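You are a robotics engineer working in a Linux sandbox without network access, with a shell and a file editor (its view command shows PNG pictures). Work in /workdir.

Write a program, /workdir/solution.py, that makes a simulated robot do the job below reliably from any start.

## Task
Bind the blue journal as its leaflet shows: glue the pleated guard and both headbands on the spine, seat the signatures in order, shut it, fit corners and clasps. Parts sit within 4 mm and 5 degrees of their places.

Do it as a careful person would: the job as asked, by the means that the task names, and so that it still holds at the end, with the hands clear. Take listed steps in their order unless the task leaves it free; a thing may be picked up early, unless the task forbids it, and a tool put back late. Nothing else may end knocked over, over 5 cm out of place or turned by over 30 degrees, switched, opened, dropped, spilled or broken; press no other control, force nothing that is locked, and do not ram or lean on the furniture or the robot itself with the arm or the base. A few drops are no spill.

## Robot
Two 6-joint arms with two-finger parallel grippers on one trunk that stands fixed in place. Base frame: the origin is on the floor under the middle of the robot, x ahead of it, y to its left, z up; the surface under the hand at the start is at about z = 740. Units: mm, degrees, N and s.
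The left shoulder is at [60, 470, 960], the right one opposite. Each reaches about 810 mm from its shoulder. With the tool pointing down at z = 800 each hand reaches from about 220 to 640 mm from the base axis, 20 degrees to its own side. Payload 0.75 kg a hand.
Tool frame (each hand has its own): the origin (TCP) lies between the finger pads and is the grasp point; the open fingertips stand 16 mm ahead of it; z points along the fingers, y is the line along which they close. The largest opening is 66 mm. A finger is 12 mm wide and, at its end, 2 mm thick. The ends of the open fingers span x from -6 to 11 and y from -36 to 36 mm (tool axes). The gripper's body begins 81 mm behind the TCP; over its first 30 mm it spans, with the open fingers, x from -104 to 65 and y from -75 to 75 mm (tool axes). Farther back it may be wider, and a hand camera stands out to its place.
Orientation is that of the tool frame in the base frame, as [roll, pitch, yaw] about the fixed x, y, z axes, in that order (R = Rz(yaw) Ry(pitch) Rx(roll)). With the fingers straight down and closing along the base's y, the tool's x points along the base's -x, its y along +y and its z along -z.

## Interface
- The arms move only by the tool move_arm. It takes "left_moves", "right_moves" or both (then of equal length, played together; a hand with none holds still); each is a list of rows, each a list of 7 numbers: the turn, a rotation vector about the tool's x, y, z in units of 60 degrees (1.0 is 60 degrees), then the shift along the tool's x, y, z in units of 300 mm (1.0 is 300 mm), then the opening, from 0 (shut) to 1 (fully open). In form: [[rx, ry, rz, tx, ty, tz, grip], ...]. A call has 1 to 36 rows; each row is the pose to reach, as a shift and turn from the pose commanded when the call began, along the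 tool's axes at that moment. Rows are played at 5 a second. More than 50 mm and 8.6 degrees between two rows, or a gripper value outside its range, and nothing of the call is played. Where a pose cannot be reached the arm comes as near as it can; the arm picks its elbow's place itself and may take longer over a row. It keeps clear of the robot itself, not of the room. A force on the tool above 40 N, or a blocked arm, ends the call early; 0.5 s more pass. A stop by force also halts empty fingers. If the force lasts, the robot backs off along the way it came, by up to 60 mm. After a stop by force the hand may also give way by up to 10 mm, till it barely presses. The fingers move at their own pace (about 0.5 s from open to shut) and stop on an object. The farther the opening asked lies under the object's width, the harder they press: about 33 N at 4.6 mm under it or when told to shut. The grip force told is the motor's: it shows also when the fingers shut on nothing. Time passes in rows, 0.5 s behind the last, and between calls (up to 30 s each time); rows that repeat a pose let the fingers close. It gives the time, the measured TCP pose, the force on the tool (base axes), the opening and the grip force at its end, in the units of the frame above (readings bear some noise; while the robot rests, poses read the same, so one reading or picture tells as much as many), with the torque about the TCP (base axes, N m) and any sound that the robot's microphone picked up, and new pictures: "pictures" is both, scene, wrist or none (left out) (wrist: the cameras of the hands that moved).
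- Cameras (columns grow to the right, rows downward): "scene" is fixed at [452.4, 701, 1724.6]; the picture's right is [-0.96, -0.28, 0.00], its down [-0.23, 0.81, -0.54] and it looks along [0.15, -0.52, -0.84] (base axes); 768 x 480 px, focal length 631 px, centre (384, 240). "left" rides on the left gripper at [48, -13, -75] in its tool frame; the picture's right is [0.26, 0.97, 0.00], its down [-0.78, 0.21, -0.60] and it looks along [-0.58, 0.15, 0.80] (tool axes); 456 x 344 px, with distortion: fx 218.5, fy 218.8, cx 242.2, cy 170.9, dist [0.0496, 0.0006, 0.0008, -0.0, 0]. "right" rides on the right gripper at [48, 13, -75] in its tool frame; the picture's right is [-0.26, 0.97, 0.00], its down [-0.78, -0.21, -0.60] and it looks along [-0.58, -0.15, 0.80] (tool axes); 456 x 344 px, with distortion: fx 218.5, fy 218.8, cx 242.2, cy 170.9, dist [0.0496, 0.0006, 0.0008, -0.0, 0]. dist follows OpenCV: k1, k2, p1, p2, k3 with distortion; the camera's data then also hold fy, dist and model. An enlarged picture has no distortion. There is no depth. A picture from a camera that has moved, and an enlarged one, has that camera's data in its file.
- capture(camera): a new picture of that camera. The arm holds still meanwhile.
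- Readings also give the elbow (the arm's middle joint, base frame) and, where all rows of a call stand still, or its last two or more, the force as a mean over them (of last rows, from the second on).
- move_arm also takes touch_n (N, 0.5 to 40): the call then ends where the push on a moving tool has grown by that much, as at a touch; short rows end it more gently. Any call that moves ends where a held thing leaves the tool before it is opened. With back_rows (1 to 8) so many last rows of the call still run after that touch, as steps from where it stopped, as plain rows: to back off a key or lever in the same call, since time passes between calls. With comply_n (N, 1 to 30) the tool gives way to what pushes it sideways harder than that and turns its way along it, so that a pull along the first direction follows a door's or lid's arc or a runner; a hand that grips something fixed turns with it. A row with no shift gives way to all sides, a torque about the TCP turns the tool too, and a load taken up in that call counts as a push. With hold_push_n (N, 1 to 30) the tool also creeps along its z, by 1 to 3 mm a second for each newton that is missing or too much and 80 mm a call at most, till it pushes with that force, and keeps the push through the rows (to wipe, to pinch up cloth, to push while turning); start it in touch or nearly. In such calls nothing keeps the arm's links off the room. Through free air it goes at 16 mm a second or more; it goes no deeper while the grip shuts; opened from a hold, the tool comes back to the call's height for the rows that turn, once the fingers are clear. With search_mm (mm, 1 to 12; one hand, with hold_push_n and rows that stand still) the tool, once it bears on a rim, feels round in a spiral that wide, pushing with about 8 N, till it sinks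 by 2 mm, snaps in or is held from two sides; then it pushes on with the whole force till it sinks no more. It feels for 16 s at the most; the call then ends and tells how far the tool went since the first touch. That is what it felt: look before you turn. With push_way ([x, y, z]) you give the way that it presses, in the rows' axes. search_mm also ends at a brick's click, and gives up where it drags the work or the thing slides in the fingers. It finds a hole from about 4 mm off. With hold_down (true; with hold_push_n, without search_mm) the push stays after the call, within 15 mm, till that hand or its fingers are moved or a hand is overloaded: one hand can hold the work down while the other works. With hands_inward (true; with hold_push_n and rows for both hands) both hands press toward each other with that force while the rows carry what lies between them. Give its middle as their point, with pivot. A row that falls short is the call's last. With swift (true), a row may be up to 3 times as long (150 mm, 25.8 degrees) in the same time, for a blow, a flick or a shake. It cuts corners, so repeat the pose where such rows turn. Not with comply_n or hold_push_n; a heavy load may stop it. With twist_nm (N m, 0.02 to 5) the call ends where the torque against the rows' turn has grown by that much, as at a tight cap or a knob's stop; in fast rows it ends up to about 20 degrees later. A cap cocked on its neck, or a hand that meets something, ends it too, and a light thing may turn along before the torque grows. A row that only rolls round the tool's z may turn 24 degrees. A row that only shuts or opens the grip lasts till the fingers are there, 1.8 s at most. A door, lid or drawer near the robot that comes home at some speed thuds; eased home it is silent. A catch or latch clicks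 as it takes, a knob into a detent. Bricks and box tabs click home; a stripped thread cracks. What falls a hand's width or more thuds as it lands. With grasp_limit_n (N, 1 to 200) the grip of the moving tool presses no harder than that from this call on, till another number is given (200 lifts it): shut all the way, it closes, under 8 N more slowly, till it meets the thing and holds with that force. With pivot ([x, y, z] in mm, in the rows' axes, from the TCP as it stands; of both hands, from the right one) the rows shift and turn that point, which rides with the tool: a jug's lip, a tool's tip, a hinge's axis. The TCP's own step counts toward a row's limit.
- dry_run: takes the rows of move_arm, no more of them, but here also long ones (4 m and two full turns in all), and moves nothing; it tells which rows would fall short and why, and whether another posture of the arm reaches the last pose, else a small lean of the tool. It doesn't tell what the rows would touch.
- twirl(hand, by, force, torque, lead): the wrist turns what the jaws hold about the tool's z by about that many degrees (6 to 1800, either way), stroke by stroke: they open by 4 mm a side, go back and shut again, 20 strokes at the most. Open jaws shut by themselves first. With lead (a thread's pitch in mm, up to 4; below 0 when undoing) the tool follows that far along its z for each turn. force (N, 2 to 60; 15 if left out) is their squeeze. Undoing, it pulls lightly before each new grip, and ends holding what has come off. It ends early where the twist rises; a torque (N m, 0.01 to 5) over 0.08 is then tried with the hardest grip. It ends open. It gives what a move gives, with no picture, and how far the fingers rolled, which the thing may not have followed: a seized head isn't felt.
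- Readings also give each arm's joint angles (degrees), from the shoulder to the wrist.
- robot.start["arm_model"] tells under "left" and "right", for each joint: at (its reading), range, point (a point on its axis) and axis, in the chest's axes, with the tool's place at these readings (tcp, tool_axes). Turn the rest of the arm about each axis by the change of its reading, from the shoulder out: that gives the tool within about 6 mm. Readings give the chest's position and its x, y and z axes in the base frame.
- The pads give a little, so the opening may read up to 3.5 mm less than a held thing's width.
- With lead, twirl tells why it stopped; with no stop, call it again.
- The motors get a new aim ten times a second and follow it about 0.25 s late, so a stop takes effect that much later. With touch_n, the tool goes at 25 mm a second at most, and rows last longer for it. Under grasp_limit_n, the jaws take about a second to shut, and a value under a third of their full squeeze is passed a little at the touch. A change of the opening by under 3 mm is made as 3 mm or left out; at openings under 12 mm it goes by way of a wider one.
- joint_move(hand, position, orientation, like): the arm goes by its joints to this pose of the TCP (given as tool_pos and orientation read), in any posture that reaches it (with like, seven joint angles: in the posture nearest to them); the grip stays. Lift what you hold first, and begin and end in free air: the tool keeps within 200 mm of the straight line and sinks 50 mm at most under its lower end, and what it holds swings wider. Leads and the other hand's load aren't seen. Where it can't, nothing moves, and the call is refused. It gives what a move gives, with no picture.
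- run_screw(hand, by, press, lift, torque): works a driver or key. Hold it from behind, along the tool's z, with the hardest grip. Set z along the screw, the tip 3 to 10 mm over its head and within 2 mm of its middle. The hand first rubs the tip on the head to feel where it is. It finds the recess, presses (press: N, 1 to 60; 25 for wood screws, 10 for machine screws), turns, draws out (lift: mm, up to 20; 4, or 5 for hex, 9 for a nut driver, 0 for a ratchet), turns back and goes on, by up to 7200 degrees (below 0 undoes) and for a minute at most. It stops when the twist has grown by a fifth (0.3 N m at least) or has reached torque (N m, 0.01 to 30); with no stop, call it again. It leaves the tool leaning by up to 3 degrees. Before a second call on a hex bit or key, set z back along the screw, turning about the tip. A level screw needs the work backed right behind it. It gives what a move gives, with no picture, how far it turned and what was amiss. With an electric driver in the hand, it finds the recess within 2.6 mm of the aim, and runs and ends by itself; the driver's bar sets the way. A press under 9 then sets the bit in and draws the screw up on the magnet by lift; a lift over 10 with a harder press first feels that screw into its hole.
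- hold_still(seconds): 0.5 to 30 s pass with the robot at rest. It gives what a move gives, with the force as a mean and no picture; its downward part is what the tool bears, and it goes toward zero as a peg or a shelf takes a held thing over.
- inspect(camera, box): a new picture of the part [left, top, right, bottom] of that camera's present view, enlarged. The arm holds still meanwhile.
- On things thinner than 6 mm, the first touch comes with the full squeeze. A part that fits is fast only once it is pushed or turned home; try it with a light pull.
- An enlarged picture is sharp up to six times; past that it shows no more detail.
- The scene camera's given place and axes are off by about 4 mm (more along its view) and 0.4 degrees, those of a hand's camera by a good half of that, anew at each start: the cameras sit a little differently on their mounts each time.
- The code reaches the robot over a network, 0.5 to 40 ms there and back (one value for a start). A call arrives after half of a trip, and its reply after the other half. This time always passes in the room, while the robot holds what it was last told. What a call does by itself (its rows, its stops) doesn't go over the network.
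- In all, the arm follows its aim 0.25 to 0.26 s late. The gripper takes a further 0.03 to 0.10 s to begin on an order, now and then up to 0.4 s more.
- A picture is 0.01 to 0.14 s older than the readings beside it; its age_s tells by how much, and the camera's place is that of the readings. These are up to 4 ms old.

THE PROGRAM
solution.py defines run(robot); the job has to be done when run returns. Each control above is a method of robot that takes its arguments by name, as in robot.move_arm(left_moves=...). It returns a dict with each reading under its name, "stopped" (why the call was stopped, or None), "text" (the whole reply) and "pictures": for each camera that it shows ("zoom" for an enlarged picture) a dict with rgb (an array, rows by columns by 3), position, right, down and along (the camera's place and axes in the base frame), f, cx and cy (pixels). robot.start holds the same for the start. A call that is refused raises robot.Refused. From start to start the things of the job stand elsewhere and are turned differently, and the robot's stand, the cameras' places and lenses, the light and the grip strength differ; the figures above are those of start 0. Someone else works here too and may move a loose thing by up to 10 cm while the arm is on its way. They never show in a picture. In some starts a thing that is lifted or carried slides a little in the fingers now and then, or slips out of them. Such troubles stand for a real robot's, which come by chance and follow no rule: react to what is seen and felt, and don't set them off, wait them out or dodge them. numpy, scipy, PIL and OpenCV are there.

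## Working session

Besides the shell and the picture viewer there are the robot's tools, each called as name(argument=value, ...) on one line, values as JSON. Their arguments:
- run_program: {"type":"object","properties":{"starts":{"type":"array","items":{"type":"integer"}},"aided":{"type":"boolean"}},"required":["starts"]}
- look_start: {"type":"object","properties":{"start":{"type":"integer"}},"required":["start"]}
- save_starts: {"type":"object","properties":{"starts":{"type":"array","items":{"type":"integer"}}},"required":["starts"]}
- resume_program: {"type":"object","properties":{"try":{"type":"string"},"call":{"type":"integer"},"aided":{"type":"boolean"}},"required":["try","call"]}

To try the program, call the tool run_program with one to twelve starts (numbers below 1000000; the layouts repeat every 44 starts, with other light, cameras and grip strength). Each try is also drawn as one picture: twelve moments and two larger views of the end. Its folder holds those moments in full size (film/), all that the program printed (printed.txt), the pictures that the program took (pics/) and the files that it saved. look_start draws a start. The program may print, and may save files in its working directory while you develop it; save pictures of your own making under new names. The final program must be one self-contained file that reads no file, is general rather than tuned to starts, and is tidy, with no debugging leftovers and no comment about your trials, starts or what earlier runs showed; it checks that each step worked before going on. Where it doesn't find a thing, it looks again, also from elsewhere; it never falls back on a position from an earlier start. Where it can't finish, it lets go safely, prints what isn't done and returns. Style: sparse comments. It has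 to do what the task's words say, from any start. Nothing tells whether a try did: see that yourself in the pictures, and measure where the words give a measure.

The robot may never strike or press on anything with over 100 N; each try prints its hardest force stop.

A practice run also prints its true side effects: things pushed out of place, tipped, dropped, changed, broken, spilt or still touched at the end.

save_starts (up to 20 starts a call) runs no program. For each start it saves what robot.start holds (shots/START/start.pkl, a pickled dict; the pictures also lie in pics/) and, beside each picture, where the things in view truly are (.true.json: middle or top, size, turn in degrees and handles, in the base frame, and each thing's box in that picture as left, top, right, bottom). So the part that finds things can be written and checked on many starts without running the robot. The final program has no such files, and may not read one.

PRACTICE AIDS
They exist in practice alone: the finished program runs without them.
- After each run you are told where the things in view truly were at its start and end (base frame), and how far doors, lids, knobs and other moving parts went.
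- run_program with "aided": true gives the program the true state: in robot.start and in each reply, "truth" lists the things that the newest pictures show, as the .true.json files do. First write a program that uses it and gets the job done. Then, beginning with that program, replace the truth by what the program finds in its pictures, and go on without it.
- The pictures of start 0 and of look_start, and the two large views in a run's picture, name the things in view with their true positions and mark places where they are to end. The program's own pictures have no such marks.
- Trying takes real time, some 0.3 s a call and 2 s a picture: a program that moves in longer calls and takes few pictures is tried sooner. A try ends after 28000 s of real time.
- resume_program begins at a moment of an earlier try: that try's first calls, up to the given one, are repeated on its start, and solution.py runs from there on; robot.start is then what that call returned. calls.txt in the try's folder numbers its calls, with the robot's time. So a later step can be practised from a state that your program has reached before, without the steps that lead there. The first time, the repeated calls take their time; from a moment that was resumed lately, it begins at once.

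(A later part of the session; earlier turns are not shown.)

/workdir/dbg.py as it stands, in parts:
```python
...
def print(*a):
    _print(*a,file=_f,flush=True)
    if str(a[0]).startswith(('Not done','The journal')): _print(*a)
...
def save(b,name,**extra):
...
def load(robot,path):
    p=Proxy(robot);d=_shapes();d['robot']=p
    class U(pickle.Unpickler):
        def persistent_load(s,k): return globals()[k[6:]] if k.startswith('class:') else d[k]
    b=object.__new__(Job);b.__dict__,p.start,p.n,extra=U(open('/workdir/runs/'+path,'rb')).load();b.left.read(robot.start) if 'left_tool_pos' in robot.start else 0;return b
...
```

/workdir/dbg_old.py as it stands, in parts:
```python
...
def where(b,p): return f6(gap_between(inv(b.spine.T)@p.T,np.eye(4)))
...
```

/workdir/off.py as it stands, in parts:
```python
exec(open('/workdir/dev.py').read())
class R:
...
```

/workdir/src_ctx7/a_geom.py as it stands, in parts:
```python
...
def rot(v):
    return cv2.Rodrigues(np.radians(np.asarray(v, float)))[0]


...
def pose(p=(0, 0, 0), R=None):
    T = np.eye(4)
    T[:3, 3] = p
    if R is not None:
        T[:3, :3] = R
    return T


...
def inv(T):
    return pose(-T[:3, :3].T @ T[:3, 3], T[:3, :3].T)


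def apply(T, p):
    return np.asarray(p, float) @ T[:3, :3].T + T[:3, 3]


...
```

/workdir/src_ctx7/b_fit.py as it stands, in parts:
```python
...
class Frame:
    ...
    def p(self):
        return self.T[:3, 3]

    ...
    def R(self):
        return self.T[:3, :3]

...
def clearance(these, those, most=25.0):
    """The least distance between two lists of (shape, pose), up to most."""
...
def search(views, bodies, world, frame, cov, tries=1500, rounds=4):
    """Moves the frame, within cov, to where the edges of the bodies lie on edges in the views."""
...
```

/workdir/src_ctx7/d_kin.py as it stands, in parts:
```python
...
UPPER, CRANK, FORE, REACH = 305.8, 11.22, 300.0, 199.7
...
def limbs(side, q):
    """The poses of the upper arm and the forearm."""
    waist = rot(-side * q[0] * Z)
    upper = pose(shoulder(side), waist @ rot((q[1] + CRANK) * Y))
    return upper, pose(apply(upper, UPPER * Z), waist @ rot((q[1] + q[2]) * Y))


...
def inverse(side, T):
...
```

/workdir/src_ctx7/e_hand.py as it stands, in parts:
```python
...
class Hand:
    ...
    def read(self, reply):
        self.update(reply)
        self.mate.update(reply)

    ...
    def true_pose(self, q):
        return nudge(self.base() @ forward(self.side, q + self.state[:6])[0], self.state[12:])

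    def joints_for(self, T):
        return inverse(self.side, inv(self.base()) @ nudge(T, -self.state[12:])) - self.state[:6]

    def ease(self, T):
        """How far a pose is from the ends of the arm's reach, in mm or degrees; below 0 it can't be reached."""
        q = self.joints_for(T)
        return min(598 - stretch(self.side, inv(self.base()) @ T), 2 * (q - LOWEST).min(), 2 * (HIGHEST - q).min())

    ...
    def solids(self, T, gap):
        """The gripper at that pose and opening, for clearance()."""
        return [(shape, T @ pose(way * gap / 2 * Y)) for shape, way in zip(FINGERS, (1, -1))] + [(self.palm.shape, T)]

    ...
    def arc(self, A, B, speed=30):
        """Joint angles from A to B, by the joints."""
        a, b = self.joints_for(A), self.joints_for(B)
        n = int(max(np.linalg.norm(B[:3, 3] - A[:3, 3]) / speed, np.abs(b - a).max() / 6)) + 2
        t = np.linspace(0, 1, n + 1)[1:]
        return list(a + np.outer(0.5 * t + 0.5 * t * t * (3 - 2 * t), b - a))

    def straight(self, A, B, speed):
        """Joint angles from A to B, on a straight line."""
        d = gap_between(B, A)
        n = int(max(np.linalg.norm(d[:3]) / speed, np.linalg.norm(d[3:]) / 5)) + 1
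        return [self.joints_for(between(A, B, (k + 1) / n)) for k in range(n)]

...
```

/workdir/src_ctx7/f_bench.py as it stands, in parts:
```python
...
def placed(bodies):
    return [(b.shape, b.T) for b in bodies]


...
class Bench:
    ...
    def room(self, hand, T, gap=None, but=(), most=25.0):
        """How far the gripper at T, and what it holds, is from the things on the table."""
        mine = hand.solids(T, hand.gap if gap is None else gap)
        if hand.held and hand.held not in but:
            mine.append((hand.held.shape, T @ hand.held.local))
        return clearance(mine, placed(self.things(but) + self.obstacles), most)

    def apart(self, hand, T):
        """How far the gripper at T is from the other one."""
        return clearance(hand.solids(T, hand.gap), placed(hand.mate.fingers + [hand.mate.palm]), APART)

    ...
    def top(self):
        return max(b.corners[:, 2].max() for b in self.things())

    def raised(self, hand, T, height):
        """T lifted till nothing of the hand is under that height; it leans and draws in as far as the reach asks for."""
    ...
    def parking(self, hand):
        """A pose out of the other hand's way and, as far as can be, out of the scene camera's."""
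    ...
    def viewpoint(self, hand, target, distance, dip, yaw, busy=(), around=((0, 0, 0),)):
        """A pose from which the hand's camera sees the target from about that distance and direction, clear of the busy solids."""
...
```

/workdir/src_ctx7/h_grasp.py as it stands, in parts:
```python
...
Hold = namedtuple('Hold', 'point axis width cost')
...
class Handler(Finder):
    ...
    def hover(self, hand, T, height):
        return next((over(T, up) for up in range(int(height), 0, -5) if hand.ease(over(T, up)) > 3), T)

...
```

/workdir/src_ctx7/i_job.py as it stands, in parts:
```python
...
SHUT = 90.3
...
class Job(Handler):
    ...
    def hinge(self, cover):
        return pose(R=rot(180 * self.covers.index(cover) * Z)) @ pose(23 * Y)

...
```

run_program(starts=[5], aided=true)

```text
start 5: the program ran to its end; ended at 90 s after 2511 calls; force stops 0; side effects: none; picture: runs/038_start5/film.png
truly, at the start (base frame, mm): pleated guard middle [294.0, 178.0, 757.0], turned -1.0 degrees; striped headband middle [445.0, -225.0, 756.0], turned 7.0 degrees; striped headband middle [571.0, -193.0, 756.0], turned 67.0 degrees; red tabbed signature middle [442.0, 389.0, 800.0], turned -90.0 degrees; yellow tabbed signature middle [442.0, 313.0, 800.0], turned -90.0 degrees; green tabbed signature middle [442.0, 465.0, 800.0], turned -90.0 degrees; blue tabbed signature middle [442.0, 351.0, 800.0], turned -90.0 degrees; purple tabbed signature middle [442.0, 427.0, 800.0], turned -90.0 degrees; brass corner middle [392.0, -170.0, 776.0], turned -90.0 degrees; brass corner middle [323.0, -170.0, 776.0], turned 90.0 degrees; brass corner middle [392.0, -230.0, 776.0], turned -90.0 degrees; brass corner middle [323.0, -230.0, 776.0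], turned 90.0 degrees; brass clasp middle [357.0, -85.0, 760.0], turned -86.0 degrees; brass clasp middle [307.0, -85.0, 760.0], turned -95.0 degrees; case back board middle [452.0, 36.0, 772.0], turned to -0.0 degrees (shut 90.0, open 0.0); blue journal case middle [452.0, 115.0, 772.0], turned -90.0 degrees
truly, at the end (base frame, mm): pleated guard middle [294.0, 178.0, 757.0], turned -1.0 degrees; striped headband middle [445.0, -225.0, 756.0], turned 7.0 degrees; striped headband middle [571.0, -193.0, 756.0], turned 67.0 degrees; red tabbed signature middle [442.0, 389.0, 800.0], turned -90.0 degrees; yellow tabbed signature middle [442.0, 313.0, 800.0], turned -90.0 degrees; green tabbed signature middle [442.0, 465.0, 800.0], turned -90.0 degrees; blue tabbed signature middle [442.0, 351.0, 800.0], turned -90.0 degrees; purple tabbed signature middle [442.0, 427.0, 800.0], turned -90.0 degrees; brass corner middle [392.0, -170.0, 776.0], turned -90.0 degrees; brass corner middle [323.0, -170.0, 776.0], turned 90.0 degrees; brass corner middle [392.0, -230.0, 776.0], turned -90.0 degrees; brass corner middle [323.0, -230.0, 776.0], turned 90.0 degrees; brass clasp middle [357.0, -85.0, 760.0], turned -86.0 degrees; brass clasp middle [307.0, -85.0, 760.0], turned -95.0 degrees; nozzle glue bottle middle [517.0, -220.0, 813.0], turned -90.0 degrees; case back board middle [452.0, 36.0, 772.0], turned to -0.0 degrees (shut 90.0, open 0.0)
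truly, parts that move: case back board turns from 90 (shut) to 0 (open) degrees: -0 at the start, -0 to -0 on the way, -0 at the end
229.85977983474731
```

```bash
cd /workdir && cat off.py; cat > t60.py <<'E'
exec(open('/workdir/dev.py').read())
import pickle,re,collections
P=pickle.load(open('runs/038_start5/probe.pkl','rb'))
c=collections.Counter(re.sub(r'-?[\d.]+','#',t)[:210] for _,_,t in P)
for k,v in c.most_common(14): print(v,k)
E
python3 t60.py
```

```text
exec(open('/workdir/dev.py').read())
class R:
    Refused=Exception
    def __init__(s,n): s.start=pickle.load(open(f'/workdir/shots/{n}/start.pkl','rb'))
def things(s):
    th=[]
    for c in('scene','right','left'):
        for t in json.load(open(f'/workdir/shots/{s%44}/pics/000_{c}.true.json'))['things']:
            if not any(t['name']==u['name'] and t['centre']==u['centre'] for u in th): th.append(t)
    b=[t for t in th if t['name']=='case back board'] or [t for t in th if 'front board' in t['name']]
    return np.array(b[0]['pivot'])+[0,23 if 'back' in b[0]['name'] else -23,0],th
1772 every row is in reach
284 right hand would fall short: row # (row #: the arm would meet the robot's body; short by # mm and # degrees; no clear posture reaches the last pose from here)
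136 right hand would fall short: row # (row #: the arm would meet the robot's body; short by # mm and # degrees; no clear posture reaches the last pose from here; it does with the tool turned by [#, #, #] degrees a
91 right hand would fall short: row # (row #: joint # at its end (# is at the shoulder); short by # mm and # degrees; another posture of the arm reaches the last pose)
91 right hand would fall short: row #, # (row #: the arm would meet the robot's body; short by # mm and # degrees; no clear posture reaches the last pose from here)
50 right hand would fall short: row #, # (row #: joint # at its end (# is at the shoulder); short by # mm and # degrees; another posture of the arm reaches the last pose)
25 right hand would fall short: row #, # (row #: joint # at its end (# is at the shoulder); short by # mm and # degrees; no clear posture reaches the last pose from here)
11 right hand would fall short: row #, # (row #: joint # at its end (# is at the shoulder); short by # mm and # degrees; no clear posture reaches the last pose from here; it does with the tool turned by [#, #, #] 
10 right hand would fall short: row # (row #: joint # at its end (# is at the shoulder); short by # mm and # degrees; no clear posture reaches the last pose from here; it does with the tool turned by [#, #, #] deg
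8 right hand would fall short: row # (row #: the arm would meet the robot's body; short by # mm and # degrees; another posture of the arm reaches the last pose)
7 right hand would fall short: row #, #, # (row #: the arm would meet the robot's body; short by # mm and # degrees; no clear posture reaches the last pose from here)
5 right hand would fall short: row # (row #: the arm can't take that pose from this posture; short by # mm and # degrees; another posture of the arm reaches the last pose)
4 right hand would fall short: row #, # (row #: the arm can't take that pose from this posture; short by # mm and # degrees; another posture of the arm reaches the last pose)
3 right hand would fall short: row #, # (row #: the arm can't take that pose from this posture; short by # mm and # degrees; no clear posture reaches the last pose from here)
```

```bash
cd /workdir && cat >> t60.py <<'E'
exec(open('/workdir/off.py').read().split('\n',1)[1])
b=Job(R(5));h=b.right
J=[(inverse(-1,T),t) for _,T,t in P if 'at its end' in t]
c=collections.Counter(re.search(r'joint \d',t).group() for q,t in J);print(c)
for k in c: 
    Q=np.array([q for q,t in J if k in t]);print(k,Q.min(0).round(),Q.max(0).round());print(Q[:4].round())
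ok=np.array([inverse(-1,T) for _,T,t in P if t.startswith('every')]);print('ok',ok.min(0).round(),ok.max(0).round())
rows=[]
for _,T,t in P:
    if 'body' in t or t.startswith('every'):
        r=clearance(h.solids(T,66),placed(b.obstacles),60);rows.append((r,'body' in t,*T[:3,3],*(T[:3,3]-T[:3,2]*REACH)))
rows=np.array(rows);np.save('o_rows.npy',rows)
for lo,hi in((-99,-10),(-10,0),(0,10),(10,20),(20,40),(40,59),(59,99)):
    m=(rows[:,0]>=lo)&(rows[:,0]<hi);print(lo,hi,m.sum(),rows[m,1].sum())
m=(rows[:,0]>10)&(rows[:,1]>0);print(rows[m][:25].round())
E
python3 t60.py | tail -n +15; sed -n '/^def clearance/,/^def /p' src/b_fit.py
```

```text
Counter({'joint 6': 170, 'joint 4': 15, 'joint 2': 3})
joint 6 [-118.  -51.   34. -164.   16. -170.] [102.  63. 169. 111. 114. 169.]
[[  59.   31.   99.  -31.   33. -151.]
 [  76.   44.   87.  -86.   44. -128.]
 [  64.   50.   67.    8.   92. -158.]
 [  68.   56.   59.  -57.   84. -138.]]
joint 4 [ -51.   -9.  132. -162.   18.  -94.] [ 68.  35. 166. 164.  58. 158.]
[[ -12.    5.  156.  164.   36.  154.]
 [  30.   -1.  166.  138.   26.  155.]
 [ -41.   35.  145.  117.   57.   65.]
 [  47.   27.  140. -154.   30.  -17.]]
joint 2 [  64.   52.   44.  -63.   27. -145.] [ 90.  66.  57. -30.  61. -81.]
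[[  64.   66.   44.  -30.   27. -145.]
 [  87.   62.   57.  -63.   34.  -81.]
 [  90.   52.   53.  -57.   61. -121.]]
ok [-103.  -71.   30. -161.   16. -169.] [110.  68. 169. 161. 122. 170.]
-99 -10 312 293.0
-10 0 118 94.0
0 10 75 46.0
10 20 91 48.0
20 40 201 40.0
40 59 199 6.0
59 99 1303 0.0
[[  18.    1.  249. -178.  752.  222.  -69.  917.]
 [  24.    1.  153. -412.  892.  258. -400. 1061.]
 [  16.    1.  192.   -2.  785.  334.   31.  922.]
 [  16.    1.  290. -484.  768.  178. -388.  903.]
 [  21.    1.  165. -620.  760.  205. -738.  916.]
 [  19.    1.  259. -441.  784.  261. -303.  928.]
 [  10.    1.  160. -607.  915.   27. -535. 1046.]
 [  20.    1.  184. -455.  824.  280. -494.  994.]
 [  17.    1.  171. -617.  756.  213. -740.  907.]
 [  28.    1.  206. -368.  777.  290. -241.  906.]
 [  17.    1.  221. -617.  769.  238. -642.  966.]
 [  35.    1.  203.   49.  795.  313.  -19.  947.]
 [  56.    1.  151. -428.  956.   76. -466. 1138.]
 [  42.    1.  200. -467.  948.   42. -412. 1057.]
 [  21.    1.  186. -262.  817.  342. -271.  942.]
 [  23.    1.  261. -320.  849.  252. -481.  967.]
 [  17.    1.  196. -364.  798.  302. -245.  919.]
 [  50.    1.  174. -372.  944.  119. -480. 1103.]
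 [  13.    1.  179. -208.  773.  304. -166.  923.]
 [  19.    1.  203. -572.  748.  263. -516.  930.]
 [  29.    1.  273.  -67.  755.  218.   27.  922.]
 [  46.    1.  147. -401.  938.   92. -550. 1059.]
 [  16.    1.  279. -119.  805.  167.  -21.  938.]
 [  12.    1.  198. -596.  766.  205. -669.  952.]
 [  27.    1.  207. -511.  775.  295. -428.  934.]]
def clearance(these, those, most=25.0):
    """The least distance between two lists of (shape, pose), up to most."""
    for a, A in these:
        back = inv(A)
        for b, B in those:
            D = back @ B
            centre = apply(D, b.middle)
            if np.linalg.norm(np.maximum(a.low - centre, centre - a.high).clip(0)) < b.radius + most:
                most = b.distance(apply(inv(D), a.probes), most)
                most = a.distance(apply(D, b.probes), most) if b is not TABLE else most
            if most < -1:
                return most
    return most


class View:
    """A picture without distortion, taken from a camera frame."""

    def __init__(self, picture, camera):
        self.camera, self.f = camera, picture['f']
        self.centre = np.array([picture['cx'], picture['cy']]) - 0.5
        self.rgb = np.ascontiguousarray(picture['rgb'])
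        self.size = np.array(self.rgb.shape[1::-1])
        self.smooth = cv2.GaussianBlur(self.rgb.astype(np.float32), (0, 0), 0.8)
        self.maps, self.blinds = {}, []

    def project(self, p):
        v = apply(inv(self.camera.T), p)
        return self.centre + self.f * v[..., :2] / np.maximum(v[..., 2:], 1e-3), v[..., 2]

    def rays(self, uv):
        xy = (np.asarray(uv, float) - self.centre) / self.f
        return unit(np.concatenate([xy, np.ones_like(xy[..., :1])], -1)) @ self.camera.R.T

    def on_plane(self, uv, z):
        d = self.rays(uv)
        return self.camera.p + d * (z - self.camera.p[2]) / d[..., 2:]

    def inside(self, uv, margin=0):
        return ((uv >= margin) & (uv <= self.size - 1 - margin)).all(-1)

    def sample(self, uv):
        uv = uv.astype(np.float32)
        return cv2.remap(self.smooth, uv[..., 0], uv[..., 1], cv2.INTER_LINEAR, borderMode=cv2.BORDER_REPLICATE)

    def cast(self, bodies, uv):
        rays, n = self.rays(uv), len(uv)
        depth, normal, stuff, owner = np.full(n, np.inf), np.zeros((n, 3)), np.full(n, -1), np.full(n, -1)
        for i, body in enumerate(bodies):
            T = body.T
            d, m, s = body.shape.cast(apply(inv(T), self.camera.p), rays @ T[:3, :3])
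            hit = d < depth
            depth[hit], normal[hit], stuff[hit], owner[hit] = d[hit], m[hit] @ T[:3, :3].T, s[hit], i
        return depth, normal, stuff, owner

    def motion(self, p, body, frame):
        """How the picture of a body's points moves with a nudge of the frame."""
        sign = float(body.rides(frame)) - float(self.camera.rides(frame))
        if not sign:
            return np.zeros((len(p), 2, 6))
        R = self.camera.R
        v = (p - self.camera.p) @ R
        flow = (R.T[:2] - v[:, :2, None] / v[:, 2:, None] * R[:, 2]) * (self.f / v[:, 2, None, None])
        return sign * flow @ lever(p - frame.p)

    def response(self, direction, change, blur):
        """A half-size map of how near each pixel is to an edge of that direction and change of tone."""
        if 'slope' not in self.maps:
            small = tone(cv2.resize(self.smooth, tuple(self.size // 2), interpolation=cv2.INTER_AREA))
            self.maps['slope'] = [cv2.Scharr(small, -1, a, 1 - a, scale=1 / 16) for a in (1, 0)]
        key = (direction, change)
        if key not in self.maps:
            gx, gy = self.maps['slope']
            c, s = np.float32(np.cos(direction * np.pi / 8)), np.float32(np.sin(direction * np.pi / 8))
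            self.maps[key] = edge_score(c * gx + s * gy, c * gy - s * gx, unit(np.float32(change)) * 0.9)
        if key + (blur,) not in self.maps:
            wide = cv2.dilate(self.maps[key], np.ones((2 * (blur // 2) + 1,) * 2, np.uint8))
            self.maps[key + (blur,)] = cv2.GaussianBlur(wide, (0, 0), 0.4 + blur / 2)
        return self.maps[key + (blur,)]


def edge_score(across, along, change):
```

```bash
cd /workdir && cat > t61.py <<'E'
exec(open('/workdir/off.py').read())
import re
from scipy.optimize import minimize
P=[(T,'body' in t,float(re.search(r'short by ([\d.]+)',t).group(1)) if 'short by' in t else 0) for _,T,t in pickle.load(open('runs/038_start5/probe.pkl','rb')) if ('body' in t and 'row 4 (' in t) or t.startswith('every')]
Ts=np.array([p[0] for p in P]);y=np.array([p[1] for p in P])
b=Job(R(5));h=b.right
def pts(sol): return np.vstack([apply(T,s.corners) for s,T in sol])
sol=h.solids(np.eye(4),66)
G=[pts(sol[:2]),pts(sol[2:])]
W=[np.einsum('nij,kj->nki',Ts[:,:3,:3],g)+Ts[:,None,:3,3] for g in G]
U=np.array([inv(limbs(-1,inverse(-1,T))[0]) for T in Ts])
WU=[np.einsum('nij,nkj->nki',U[:,:3,:3],w)+U[:,None,:3,3] for w in W]
def sd(d): return np.linalg.norm(np.maximum(d,0),axis=-1)+np.minimum(d.max(-1),0)
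def dist(v):
    x0,z0,rb,zb,zl,ru,mf,yw=v;out=[]
    for w,wu,m in zip(W,WU,(mf,0)):
        a=sd(np.stack([w[...,0]-x0,w[...,2]-z0,np.abs(w[...,1])-yw],-1)).min(1)
        c=sd(np.stack([np.hypot(w[...,0]-60,w[...,1]+470)-rb,w[...,2]-zb,zl-w[...,2]],-1)).min(1)
        u=sd(np.stack([np.hypot(wu[...,0],wu[...,1])-ru,wu[...,2]-305,-wu[...,2]],-1)).min(1)
        out+=[a-m,c-m,u-m]
    return np.array(out)
def loss(v):
    d=dist(v).min(0);return np.logaddexp(0,np.where(y,d,-d)/5).sum()
r=minimize(loss,[150,872,110,980,800,60,0,600],method='Powell',options=dict(maxiter=12,xtol=.5));print(r.x.round(),r.fun,len(y),y.sum())
D=dist(r.x);d=D.min(0)
for lo,hi in((-199,-20),(-20,-10),(-10,-5),(-5,0),(0,5),(5,10),(10,20),(20,30),(30,999)):
    m=(d>=lo)&(d<hi);print(lo,hi,m.sum(),y[m].sum(),np.bincount(D.argmin(0)[m&y],minlength=6))
for k in np.where((d>8)&y)[0]: print(d[k].round(),D[:,k].argmin(),Ts[k][:3,3].round(),Ts[k][:3,2].round(2),Ts[k][:3,0].round(2),P[k][2],inverse(-1,Ts[k]).round())
E
python3 t61.py
```

```text
[172. 833. 108. 889. 754.  48.   5. 609.] 118.56558436288618 2200 428
-199 -20 241 241 [146  28   0  43  20   4]
-20 -10 75 74 [41 12  0 15  5  1]
-10 -5 55 53 [32  3  0 16  0  2]
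-5 0 59 43 [25  5  2  6  4  1]
0 5 49 12 [5 1 1 1 3 1]
5 10 50 1 [0 0 0 0 1 0]
10 20 102 3 [1 0 0 1 1 0]
20 30 98 1 [0 0 0 1 0 0]
30 999 1471 0 [0 0 0 0 0 0]
10.0 4 [ 259. -441.  784.] [-0.01 -0.69 -0.72] [ 0.84  0.39 -0.38] 19.0 [  40.   23.  140.  -39.   56. -140.]
12.0 0 [ 171. -617.  756.] [-0.21  0.62 -0.76] [ 0.59 -0.54 -0.6 ] 55.0 [-61.  31. 129.   8.  61. 162.]
26.0 3 [253. -57. 778.] [-0.18  0.81 -0.55] [ 0.71 -0.28 -0.65] 16.0 [ 47.  37. 121. 108.  46. 166.]
15.0 3 [313. -66. 787.] [ 0.66  0.25 -0.71] [ 0.51 -0.84  0.18] 5.0 [ 71.  33. 114. -89.  33.  25.]
14.0 4 [ 244. -593.  765.] [ 0.1   0.24 -0.97] [ 0.82 -0.57 -0.06] 23.0 [-46.  14. 145.  28.  30. 144.]
```

```bash
cd /workdir && for s in 2 9 14 25; do echo "-- $s"; ./lg $s '^== (1[2-9]|2)|square|cover|fitted' 300 '== 12' | sed -E 's/est=.*true \[/true [/; s/ call.*//; s/share=[0-9.]+ //' | tr '\n' ' ' | sed 's/== /\n/g; s/  */ /g' | cut -c1-170 | head -12; done
```

```text
-- 2

12 shutting the front board cover angle=06 true [0, 0] cover angle=90.70 true [90.6, 0] 
13 shutting the back board cover angle=-0.44 true [90.6, 0] cover angle=90.27 true [90.5, 90.4] 
14 squaring the boards square angles=[90.5 90.1] true [90.5, 90.4] 
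15 a clasp fitted mm=0.91 degrees=0.43 what=clasp true [90.4, 90.4] 
16 a clasp fitted mm=0.44 degrees=0.78 what=clasp true [89.9, 90.7] 
17 a corner fitted mm=1.05 degrees=1.12 what=corner true [90.1, 90.4] 
18 a corner fitted mm=2.80 degrees=1.75 what=corner true [89.9, 90.4] 
19 a corner fitted mm=1.59 degrees=0.87 what=corner true [89.5, 90.9] 
20 a corner fitted mm=2.02 degrees=1.05 what=corner true [89.3, 91.1] 
21 the last check of the boards square angles=[89.5 90.6] true [89.3, 91.1] 
-- 9

12 shutting the front board cover angle=0.07 true [0, 0] cover angle=90.28 true [90.2, 0] 
13 shutting the back board cover angle=07 true [90.2, 0] cover angle=90.06 true [90.1, 90.2] 
14 squaring the boards square angles=[90.1 89.8] true [90.1, 90.2] 
15 a clasp fitted mm=1.55 degrees=0.44 what=clasp true [90.4, 90.4] 
16 a clasp fitted mm=0.92 degrees=0.74 what=clasp true [90.1, 90.2] 
17 a corner fitted mm=0.61 degrees=0.65 what=corner true [90.0, 90.3] 
18 a corner fitted mm=0.92 degrees=0.98 what=corner true [89.6, 90.5] 
19 a corner fitted mm=1.71 degrees=0.82 what=corner true [89.4, 90.7] 
20 a corner fitted mm=1.92 degrees=1.27 what=corner true [89.2, 90.7] 
21 the last check of the boards square angles=[89.4 90.2] true [89.2, 90.7] 
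-- 14

12 shutting the front board cover angle=01 true [0, 0] cover angle=90.38 true [90.4, 0] 
13 shutting the back board cover angle=-0.24 true [90.4, 0] cover angle=89.89 true [90.3, 90.0] 
14 squaring the boards square angles=[90.6 89.8] true [90.3, 90.0] 
15 a clasp fitted mm=1.80 degrees=0.73 what=clasp true [90.1, 90.4] 
16 a clasp fitted mm=0.96 degrees=0.76 what=clasp true [89.9, 90.6] 
17 a corner 
17 a corner fitted mm=2.26 degrees=0.92 what=corner true [90.0, 90.2] 
18 a corner fitted mm=0.65 degrees=0.72 what=corner true [90.0, 90.2] 
19 a corner fitted mm=0.73 degrees=0.96 what=corner true [89.8, 90.5] 
20 a corner fitted mm=1.34 degrees=0.51 what=corner true [89.4, 90.9] 
21 the last check of the boards at travel:1097 < square:2024 
-- 25

12 shutting the front board cover angle=0.04 true [0, 0] cover angle=90.34 true [90.3, 0] 
13 shutting the back board cover angle=0.07 true [90.3, 0] cover angle=90.57 true [90.2, 90.7] 
14 squaring the boards square angles=[90.1 90.5] true [90.2, 90.7] 
15 a clasp fitted mm=1.09 degrees=0.32 what=clasp true [89.5, 91.2] 
16 a clasp fitted mm=1.07 degrees=0.48 what=clasp true [89.4, 91.2] 
17 a corner 
17 a corner fitted mm=1.12 degrees=0.68 what=corner true [89.7, 90.9] 
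18 a corner fitted mm=0.72 degrees=0.77 what=corner true [89.7, 90.9] 
19 a corner fitted mm=0.88 degrees=0.84 what=corner true [90.1, 90.5] 
20 a corner fitted mm=2.02 degrees=0.40 what=corner true [89.5, 91.1] 
21 the last check of the boards square angles=[88.9 91.3] true [89.5, 91.1] at travel:1097 < travel:1094 < set_upright:2043 < square:2033 
```

```bash
cd /workdir && for s in 2 9 14 25; do echo "-- $s"; ./lg $s '^==|Trouble|>>|  at |STRAY|GONE' 170 | grep -v 'changed by as much' | awk '/^==/{h=$0;next}{if(h)print substr(h,1,50);h="";print}' | head -24; done
```

```text
-- 2
== 1 tidying the parts call 19 clock 12 cpu 3
  STRAYED what=headband was=0.46 now=0.69
== 6 a headband call 348 clock 443 cpu 55
  STRAYED what=headband was=0.52 now=0.66
-- 9
== 1 tidying the parts call 19 clock 13 cpu 3
Trouble: the headband is not where it was
  STRAYED what=headband was=0.19 now=0.39
Trouble: the headband is not where it was
Trouble: the right arm has no free way
-- 14
== 5 a headband call 259 clock 326 cpu 34
  >> REFUSED joint_move it found no way there; nothing moved
== 17 a corner call 749 clock 922 cpu 104
  at fit:1885 < fit_corner:1934
Trouble: the corner did not go on
== 21 the last check of the boards call 990 clock 
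  at travel:1097 < square:2024
Trouble: the right arm has no free way
-- 25
== 17 a corner call 765 clock 934 cpu 108
  at fit:1885 < fit_corner:1934
Trouble: the corner did not go on
== 21 the last check of the boards call 999 clock 
  at travel:1097 < travel:1094 < set_upright:2043 < square:2033
Trouble: the left arm has no free way
== 21 the last check of the boards call 1020 clock
  at travel:1097 < set_upright:2043 < square:2033
Trouble: the right arm has no free way
== 21 the last check of the boards call 1037 clock
  at travel:1097 < set_upright:2043 < square:2033
Trouble: the right arm has no free way
== 21 the last check of the boards call 1055 clock
  at travel:1097 < set_upright:2043 < square:2033
Trouble: the right arm has no free way
== 21 the last check of the boards call 1072 clock
  at travel:1097 < set_upright:2043 < square:2033
Trouble: the right arm has no free way
```

```bash
cd /workdir && ./lg 9 '' 190 '== 1 tid' '== 2 lay' | grep -v '^  loc\|^  find' | cut -c1-175 | head -60; ./lg 14 'bring|lower|take' 170 '== 17' '== 18'; ./lg 25 'bring|lower|take' 170 '== 17' '== 18'
```

```text
== 1 tidying the parts call 19 clock 13 cpu 3
  look2 0.82 | tool [3.6 5.5 -1.4 -2.2 -1.3 -0.8]
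  lead 3 0.72 [26.4 -183.5] pleated guard [24.5 -186.4 -16.4] y92 T0
  lead 4 0.76 [8.2 -320.0] headband [6.1 -319.4 -18.1] y90 T0
  lead 5 0.66 [134.7 -262.7] headband [141.0 -263.7 -30.0] y54 T90
  look6 0.86 | tool [3.1 4.3 3.4 -0.1 0 0.2]
  second 7 0.71 [141.0 -263.7] headband [141.2 -261.9 -30.0] y54 T90
  look8 0.75 | tool [0.6 0.2 -0.7 0.1 0.3 -0.1]
  lead 9 0.72 [-143.9 -203.1] clasp [-145.0 -200.4 -14.2] y85 T0
  lead 10 0.36 [175.6 -289.7] clasp [165.2 -287.3 -22.1] y117 T0
  lead 11 0.76 [-91.4 -182.0] clasp [-95.4 -200.4 -14.2] y94 T0
  plan what=headband n=0
  plan what=headband n=347
  plan what=headband n=0
  plan what=headband n=0
  plan what=headband n=0
  plan what=headband n=0
  plan what=headband n=0 twist=28
  plan what=headband n=997 twist=28 cost=10.82 awk=9.09 slants=[15.0 15.0] at=[-4.5 0 10.0] open=66
  look13 0.72 | tool [2.5 -2.0 -0.4 0.5 1.7 -0.2] | headband 0.71 [0.2 -1.0 0 0 0 0.4]
  look15 0.71 | tool [-0.1 0.2 -0.3 0.7 1.2 0.3] | headband 0.69 [0 0.1 0 0 -0.1 0.5]
  take end=[-2.0 -0.7 -0.7 0 0.6 -0.2] gap=37.40 what=headband est=[595.8 -141.3 744.0][51.6 73.6] true=[594.0 -147.0 744.0]y-126T90
  look17 0.39 | tool [0.3 2.0 -3.3 -0.1 -1.2 -0.1] | headband 0.17 [-1.2 0.4 1.6 0.5 -0.1 -0.4]
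Trouble: the headband is not where it was
  STRAYED what=headband was=0.19 now=0.39
  look19 0.57 | tool [-0.2 -0.9 -0.9 -0.4 -0.6 0.3] | headband 0.39 [-7.4 0 -0.9 -0.4 13.2 -1.0]
  >> 75 move_arm stopped in row 4 (right hand): the force on the tool changed by as much as was asked
  >> 76 move_arm stopped in row 2 (right hand): the force on the tool changed by as much as was asked
  lower miss=[-0.4 4.0 2.7 0.3 0 0.2] what=headband est=[454.3 -124.2 754.8][-89.7 -0.4] true=[452.0 -137.0 752.0]y-31T90
  look21 0.4 | tool [-0.6 0.8 -1.1 -0.1 -0.4 0.2] | headband 0.11 [-1.1 -0.4 0 0 0 -5.2]
Trouble: the headband is not where it was
  look22 0.78 | tool [0.2 0.3 0.8 0.2 -0.2 -0.1]
  look23 0.74 | tool [-0.1 0.5 0.2 -0.1 -0.1 -0.1]
Trouble: the right arm has no free way
  parts headband [6.1 -319.4 -18.1] y90 T0; pleated guard [24.5 -186.4 -16.4] y92 T0; clasp [-95.4 -200.4 -14.2] y94 T0; clasp [-145.0 -200.4 -14.2] y85 T0;
== 2 laying out guard and headbands call 108 clock 130 cpu 33
  take end=[1.1 -0.1 0.5 0.1 -0.2 -0.2] gap=6.60 what=corner est=[235.3 -284.6 776.0][0.5 1.9] true=[232.0 -284.0 776.0]y90T0
  bring miss=[0.4 -0.2 0.8 0 0.1 -0.2] what=corner est=[439.2 25.0 902.1][0.2 -0.2] true=[436.0 27.0 903.0]y-91T3
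  lower miss=[1.0 1.5 7.0 0.9 -0.3 -0.1] what=corner est=[440.7 26.6 881.9][1.1 -0.4] true=[437.0 28.0 882.0]y-92T3
  bring miss=[0.5 -0.2 -0.1 -0.1 0 0.1] what=corner est=[438.4 26.0 902.9][-0.2 -0.1] true=[436.0 27.0 903.0]y-92T1
  lower miss=[0.4 0.9 -0.8 -0.1 0 0.2] what=corner est=[439.4 26.7 874.0][-0.3 -0.1] true=[437.0 28.0 874.0]y-91T1
  take end=[-0.8 -0.6 0.3 0.1 0.1 -0.1] gap=6.70 what=corner est=[254.1 -284.0 775.7][0.5 1.6] true=[260.0 -282.0 776.0]y91T0
  bring miss=[0.2 -0.4 -0.7 0 0.1 0.3] what=corner est=[456.8 31.1 903.5][-0.9 -0.2] true=[461.0 33.0 904.0]y-88T2
  lower miss=[0.9 1.5 7.2 0.4 -0.4 0.1] what=corner est=[458.0 32.3 882.1][-0.6 -0.5] true=[462.0 35.0 883.0]y-88T2
  bring miss=[-0.1 0.8 0.8 0.2 -0.3 -0.1] what=corner est=[456.1 30.4 901.9][-1.1 0.2] true=[461.0 32.0 903.0]y-88T3
  lower miss=[1.3 0.6 -1.0 0 0 0] what=corner est=[457.3 31.8 873.8][-1.0 -0.1] true=[462.0 33.0 875.0]y-88T3
```

```bash
cd /workdir && cat dev.py | head -20; cat > ck.py <<'E'
exec(open('/workdir/dev.py').read())
import os
os.chdir('/tmp');exec(open('/workdir/dbg.py').read());os.chdir('/workdir');print=_print
class Dummy:
    Refused=Exception;start={}
def put(h,T,gap=None):
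    h.q=h.goal=h.joints_for(T);h.tool.T=T;h.limbs[0].T,h.limbs[1].T=limbs(h.side,h.q)
    if gap:
        h.gap=gap
        for f,w in zip(h.fingers,(1,-1)): f.local=pose(w*gap/2*Y)
def why(b,h,start,T):
    print('room',b.room(h,start),b.room(h,T),'apart',b.apart(h,start),b.apart(h,T),'ease',h.ease(start),h.ease(T))
    for height in b.top()+np.array([-75,-45,-10,25,85]):
        A,B=b.raised(h,start,height),b.raised(h,T,height)
        print(round(height),A[:3,3],B[:3,3],[[round(min(f(h,h.true_pose(q)) for q in p),1) for f in(b.room,b.apart)] for p in(h.straight(start,A,11),h.arc(A,B,15),h.straight(B,T,9))])
E
cat > t62.py <<'E'
exec(open('/workdir/ck.py').read())
b=load(Dummy(),'037_start25/ck_21_1020.pkl');h=b.right
T=b.viewpoint(h,apply(b.spine.T,[-85,0,50]),190,45,0);put(h,T,24);put(b.left,b.parking(b.left))
c=b.covers[0];up=b.hinge(c)@pose(R=rot(SHUT*X))
plan=b.plan(h,c,[b.spine.T@up],[Hold((x,108,-2),Z,4,abs(x)/20) for x in(0,8,-8)])
why(b,h,T,b.hover(h,c.T@plan.grip.pose,35))
b=load(Dummy(),'037_start14/ck_21_990.pkl');h=b.right
T=b.viewpoint(h,apply(b.spine.T,[-85,0,50]),190,45,0);put(b.left,b.parking(b.left));why(b,h,h.meant,T)
E
python3 t62.py
```

```text
import glob,pickle,time,json,sys
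for f in sorted(glob.glob('/workdir/src/[a-y]_*.py')): exec(compile(open(f).read(),f,'exec'))
from PIL import Image
np.set_printoptions(precision=2,suppress=True,linewidth=170)
def campose(p): return pose(p['position'],Rotation.from_matrix(np.array([p['right'],p['down'],p['along']]).T).as_matrix())
def draw(view,bodies,world=None,S=2,fit=None):
    im=cv2.resize(view.rgb,None,fx=S,fy=S,interpolation=cv2.INTER_CUBIC)
    for e in outline([view],bodies,world or bodies,most=600):
        e.measure(4);t=e.match(1.0)[1]
        for (u,v),w in zip(e.uv,t): cv2.circle(im,(int(((u+.5)*S-.5)*16),int(((v+.5)*S-.5)*16)),14,(0,255,0) if w>.5 else (255,0,255),-1,cv2.LINE_AA,4)
    return im
def sheet(ims,cols=2,out='/workdir/v/m.png',scale=1):
    if scale!=1: ims=[cv2.resize(i,None,fx=scale,fy=scale,interpolation=cv2.INTER_AREA) for i in ims]
    w=max(i.shape[1] for i in ims);h=max(i.shape[0] for i in ims)
    M=np.zeros((h*((len(ims)+cols-1)//cols),w*min(cols,len(ims)),3),np.uint8)
    for k,i in enumerate(ims): M[k//cols*h:k//cols*h+i.shape[0],k%cols*w:k%cols*w+i.shape[1]]=i
    Image.fromarray(M).save(out)
def toolpose(r,h): return pose(r[h+'_tool_pos'],Rotation.from_euler('xyz',r[h+'_orientation'],degrees=True).as_matrix())
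def plot(rows,out='/workdir/v/m.png',W=1400,H=170):
    M=np.full((H*len(rows),W,3),255,np.uint8)
  plan what=front board n=59.00 cost=5.13 awk=4.13 slants=[25.1 25.0] at=[0.0 108.0 -2.0] open=24.00
room 25.0 21.815590523170222 apart 72 72 ease 83.71726680955072 23.717694344534152
816 [241.22  -4.78 918.92] [373.88  31.74 925.4 ] [[25.0, 72], [np.float64(14.0), np.float64(52.3)], [np.float64(21.8), 72]]
846 [241.22  -4.78 918.92] [373.88  31.74 925.4 ] [[25.0, 72], [np.float64(14.0), np.float64(52.3)], [np.float64(21.8), 72]]
881 [241.22  -4.78 918.92] [373.88  31.74 925.4 ] [[25.0, 72], [np.float64(14.0), np.float64(52.3)], [np.float64(21.8), 72]]
916 [241.22  -4.78 934.26] [373.88  31.74 931.59] [[25.0, 72], [np.float64(21.5), np.float64(43.3)], [np.float64(21.8), 72]]
976 [241.22  -4.78 994.26] [373.88  31.74 990.9 ] [[25.0, 72], [25.0, np.float64(19.4)], [np.float64(21.8), 72]]
room 22.824340698106724 25.0 apart 72 72 ease 27.177665860489014 80.26676149719634
816 [434.84 -22.61 927.75] [230.11   0.81 916.36] [[np.float64(22.8), 72], [np.float64(10.6), np.float64(63.2)], [25.0, 72]]
846 [434.84 -22.61 927.75] [230.11   0.81 916.36] [[np.float64(22.8), 72], [np.float64(10.6), np.float64(63.2)], [25.0, 72]]
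881 [434.84 -22.61 927.75] [230.11   0.81 916.36] [[np.float64(22.8), 72], [np.float64(10.6), np.float64(63.2)], [25.0, 72]]
916 [434.84 -22.61 931.82] [230.11   0.81 934.3 ] [[25.0, 72], [np.float64(19.6), np.float64(53.8)], [25.0, 72]]
976 [434.84 -22.61 991.82] [230.11   0.81 994.3 ] [[25.0, 72], [25.0, np.float64(33.6)], [25.0, 72]]
```

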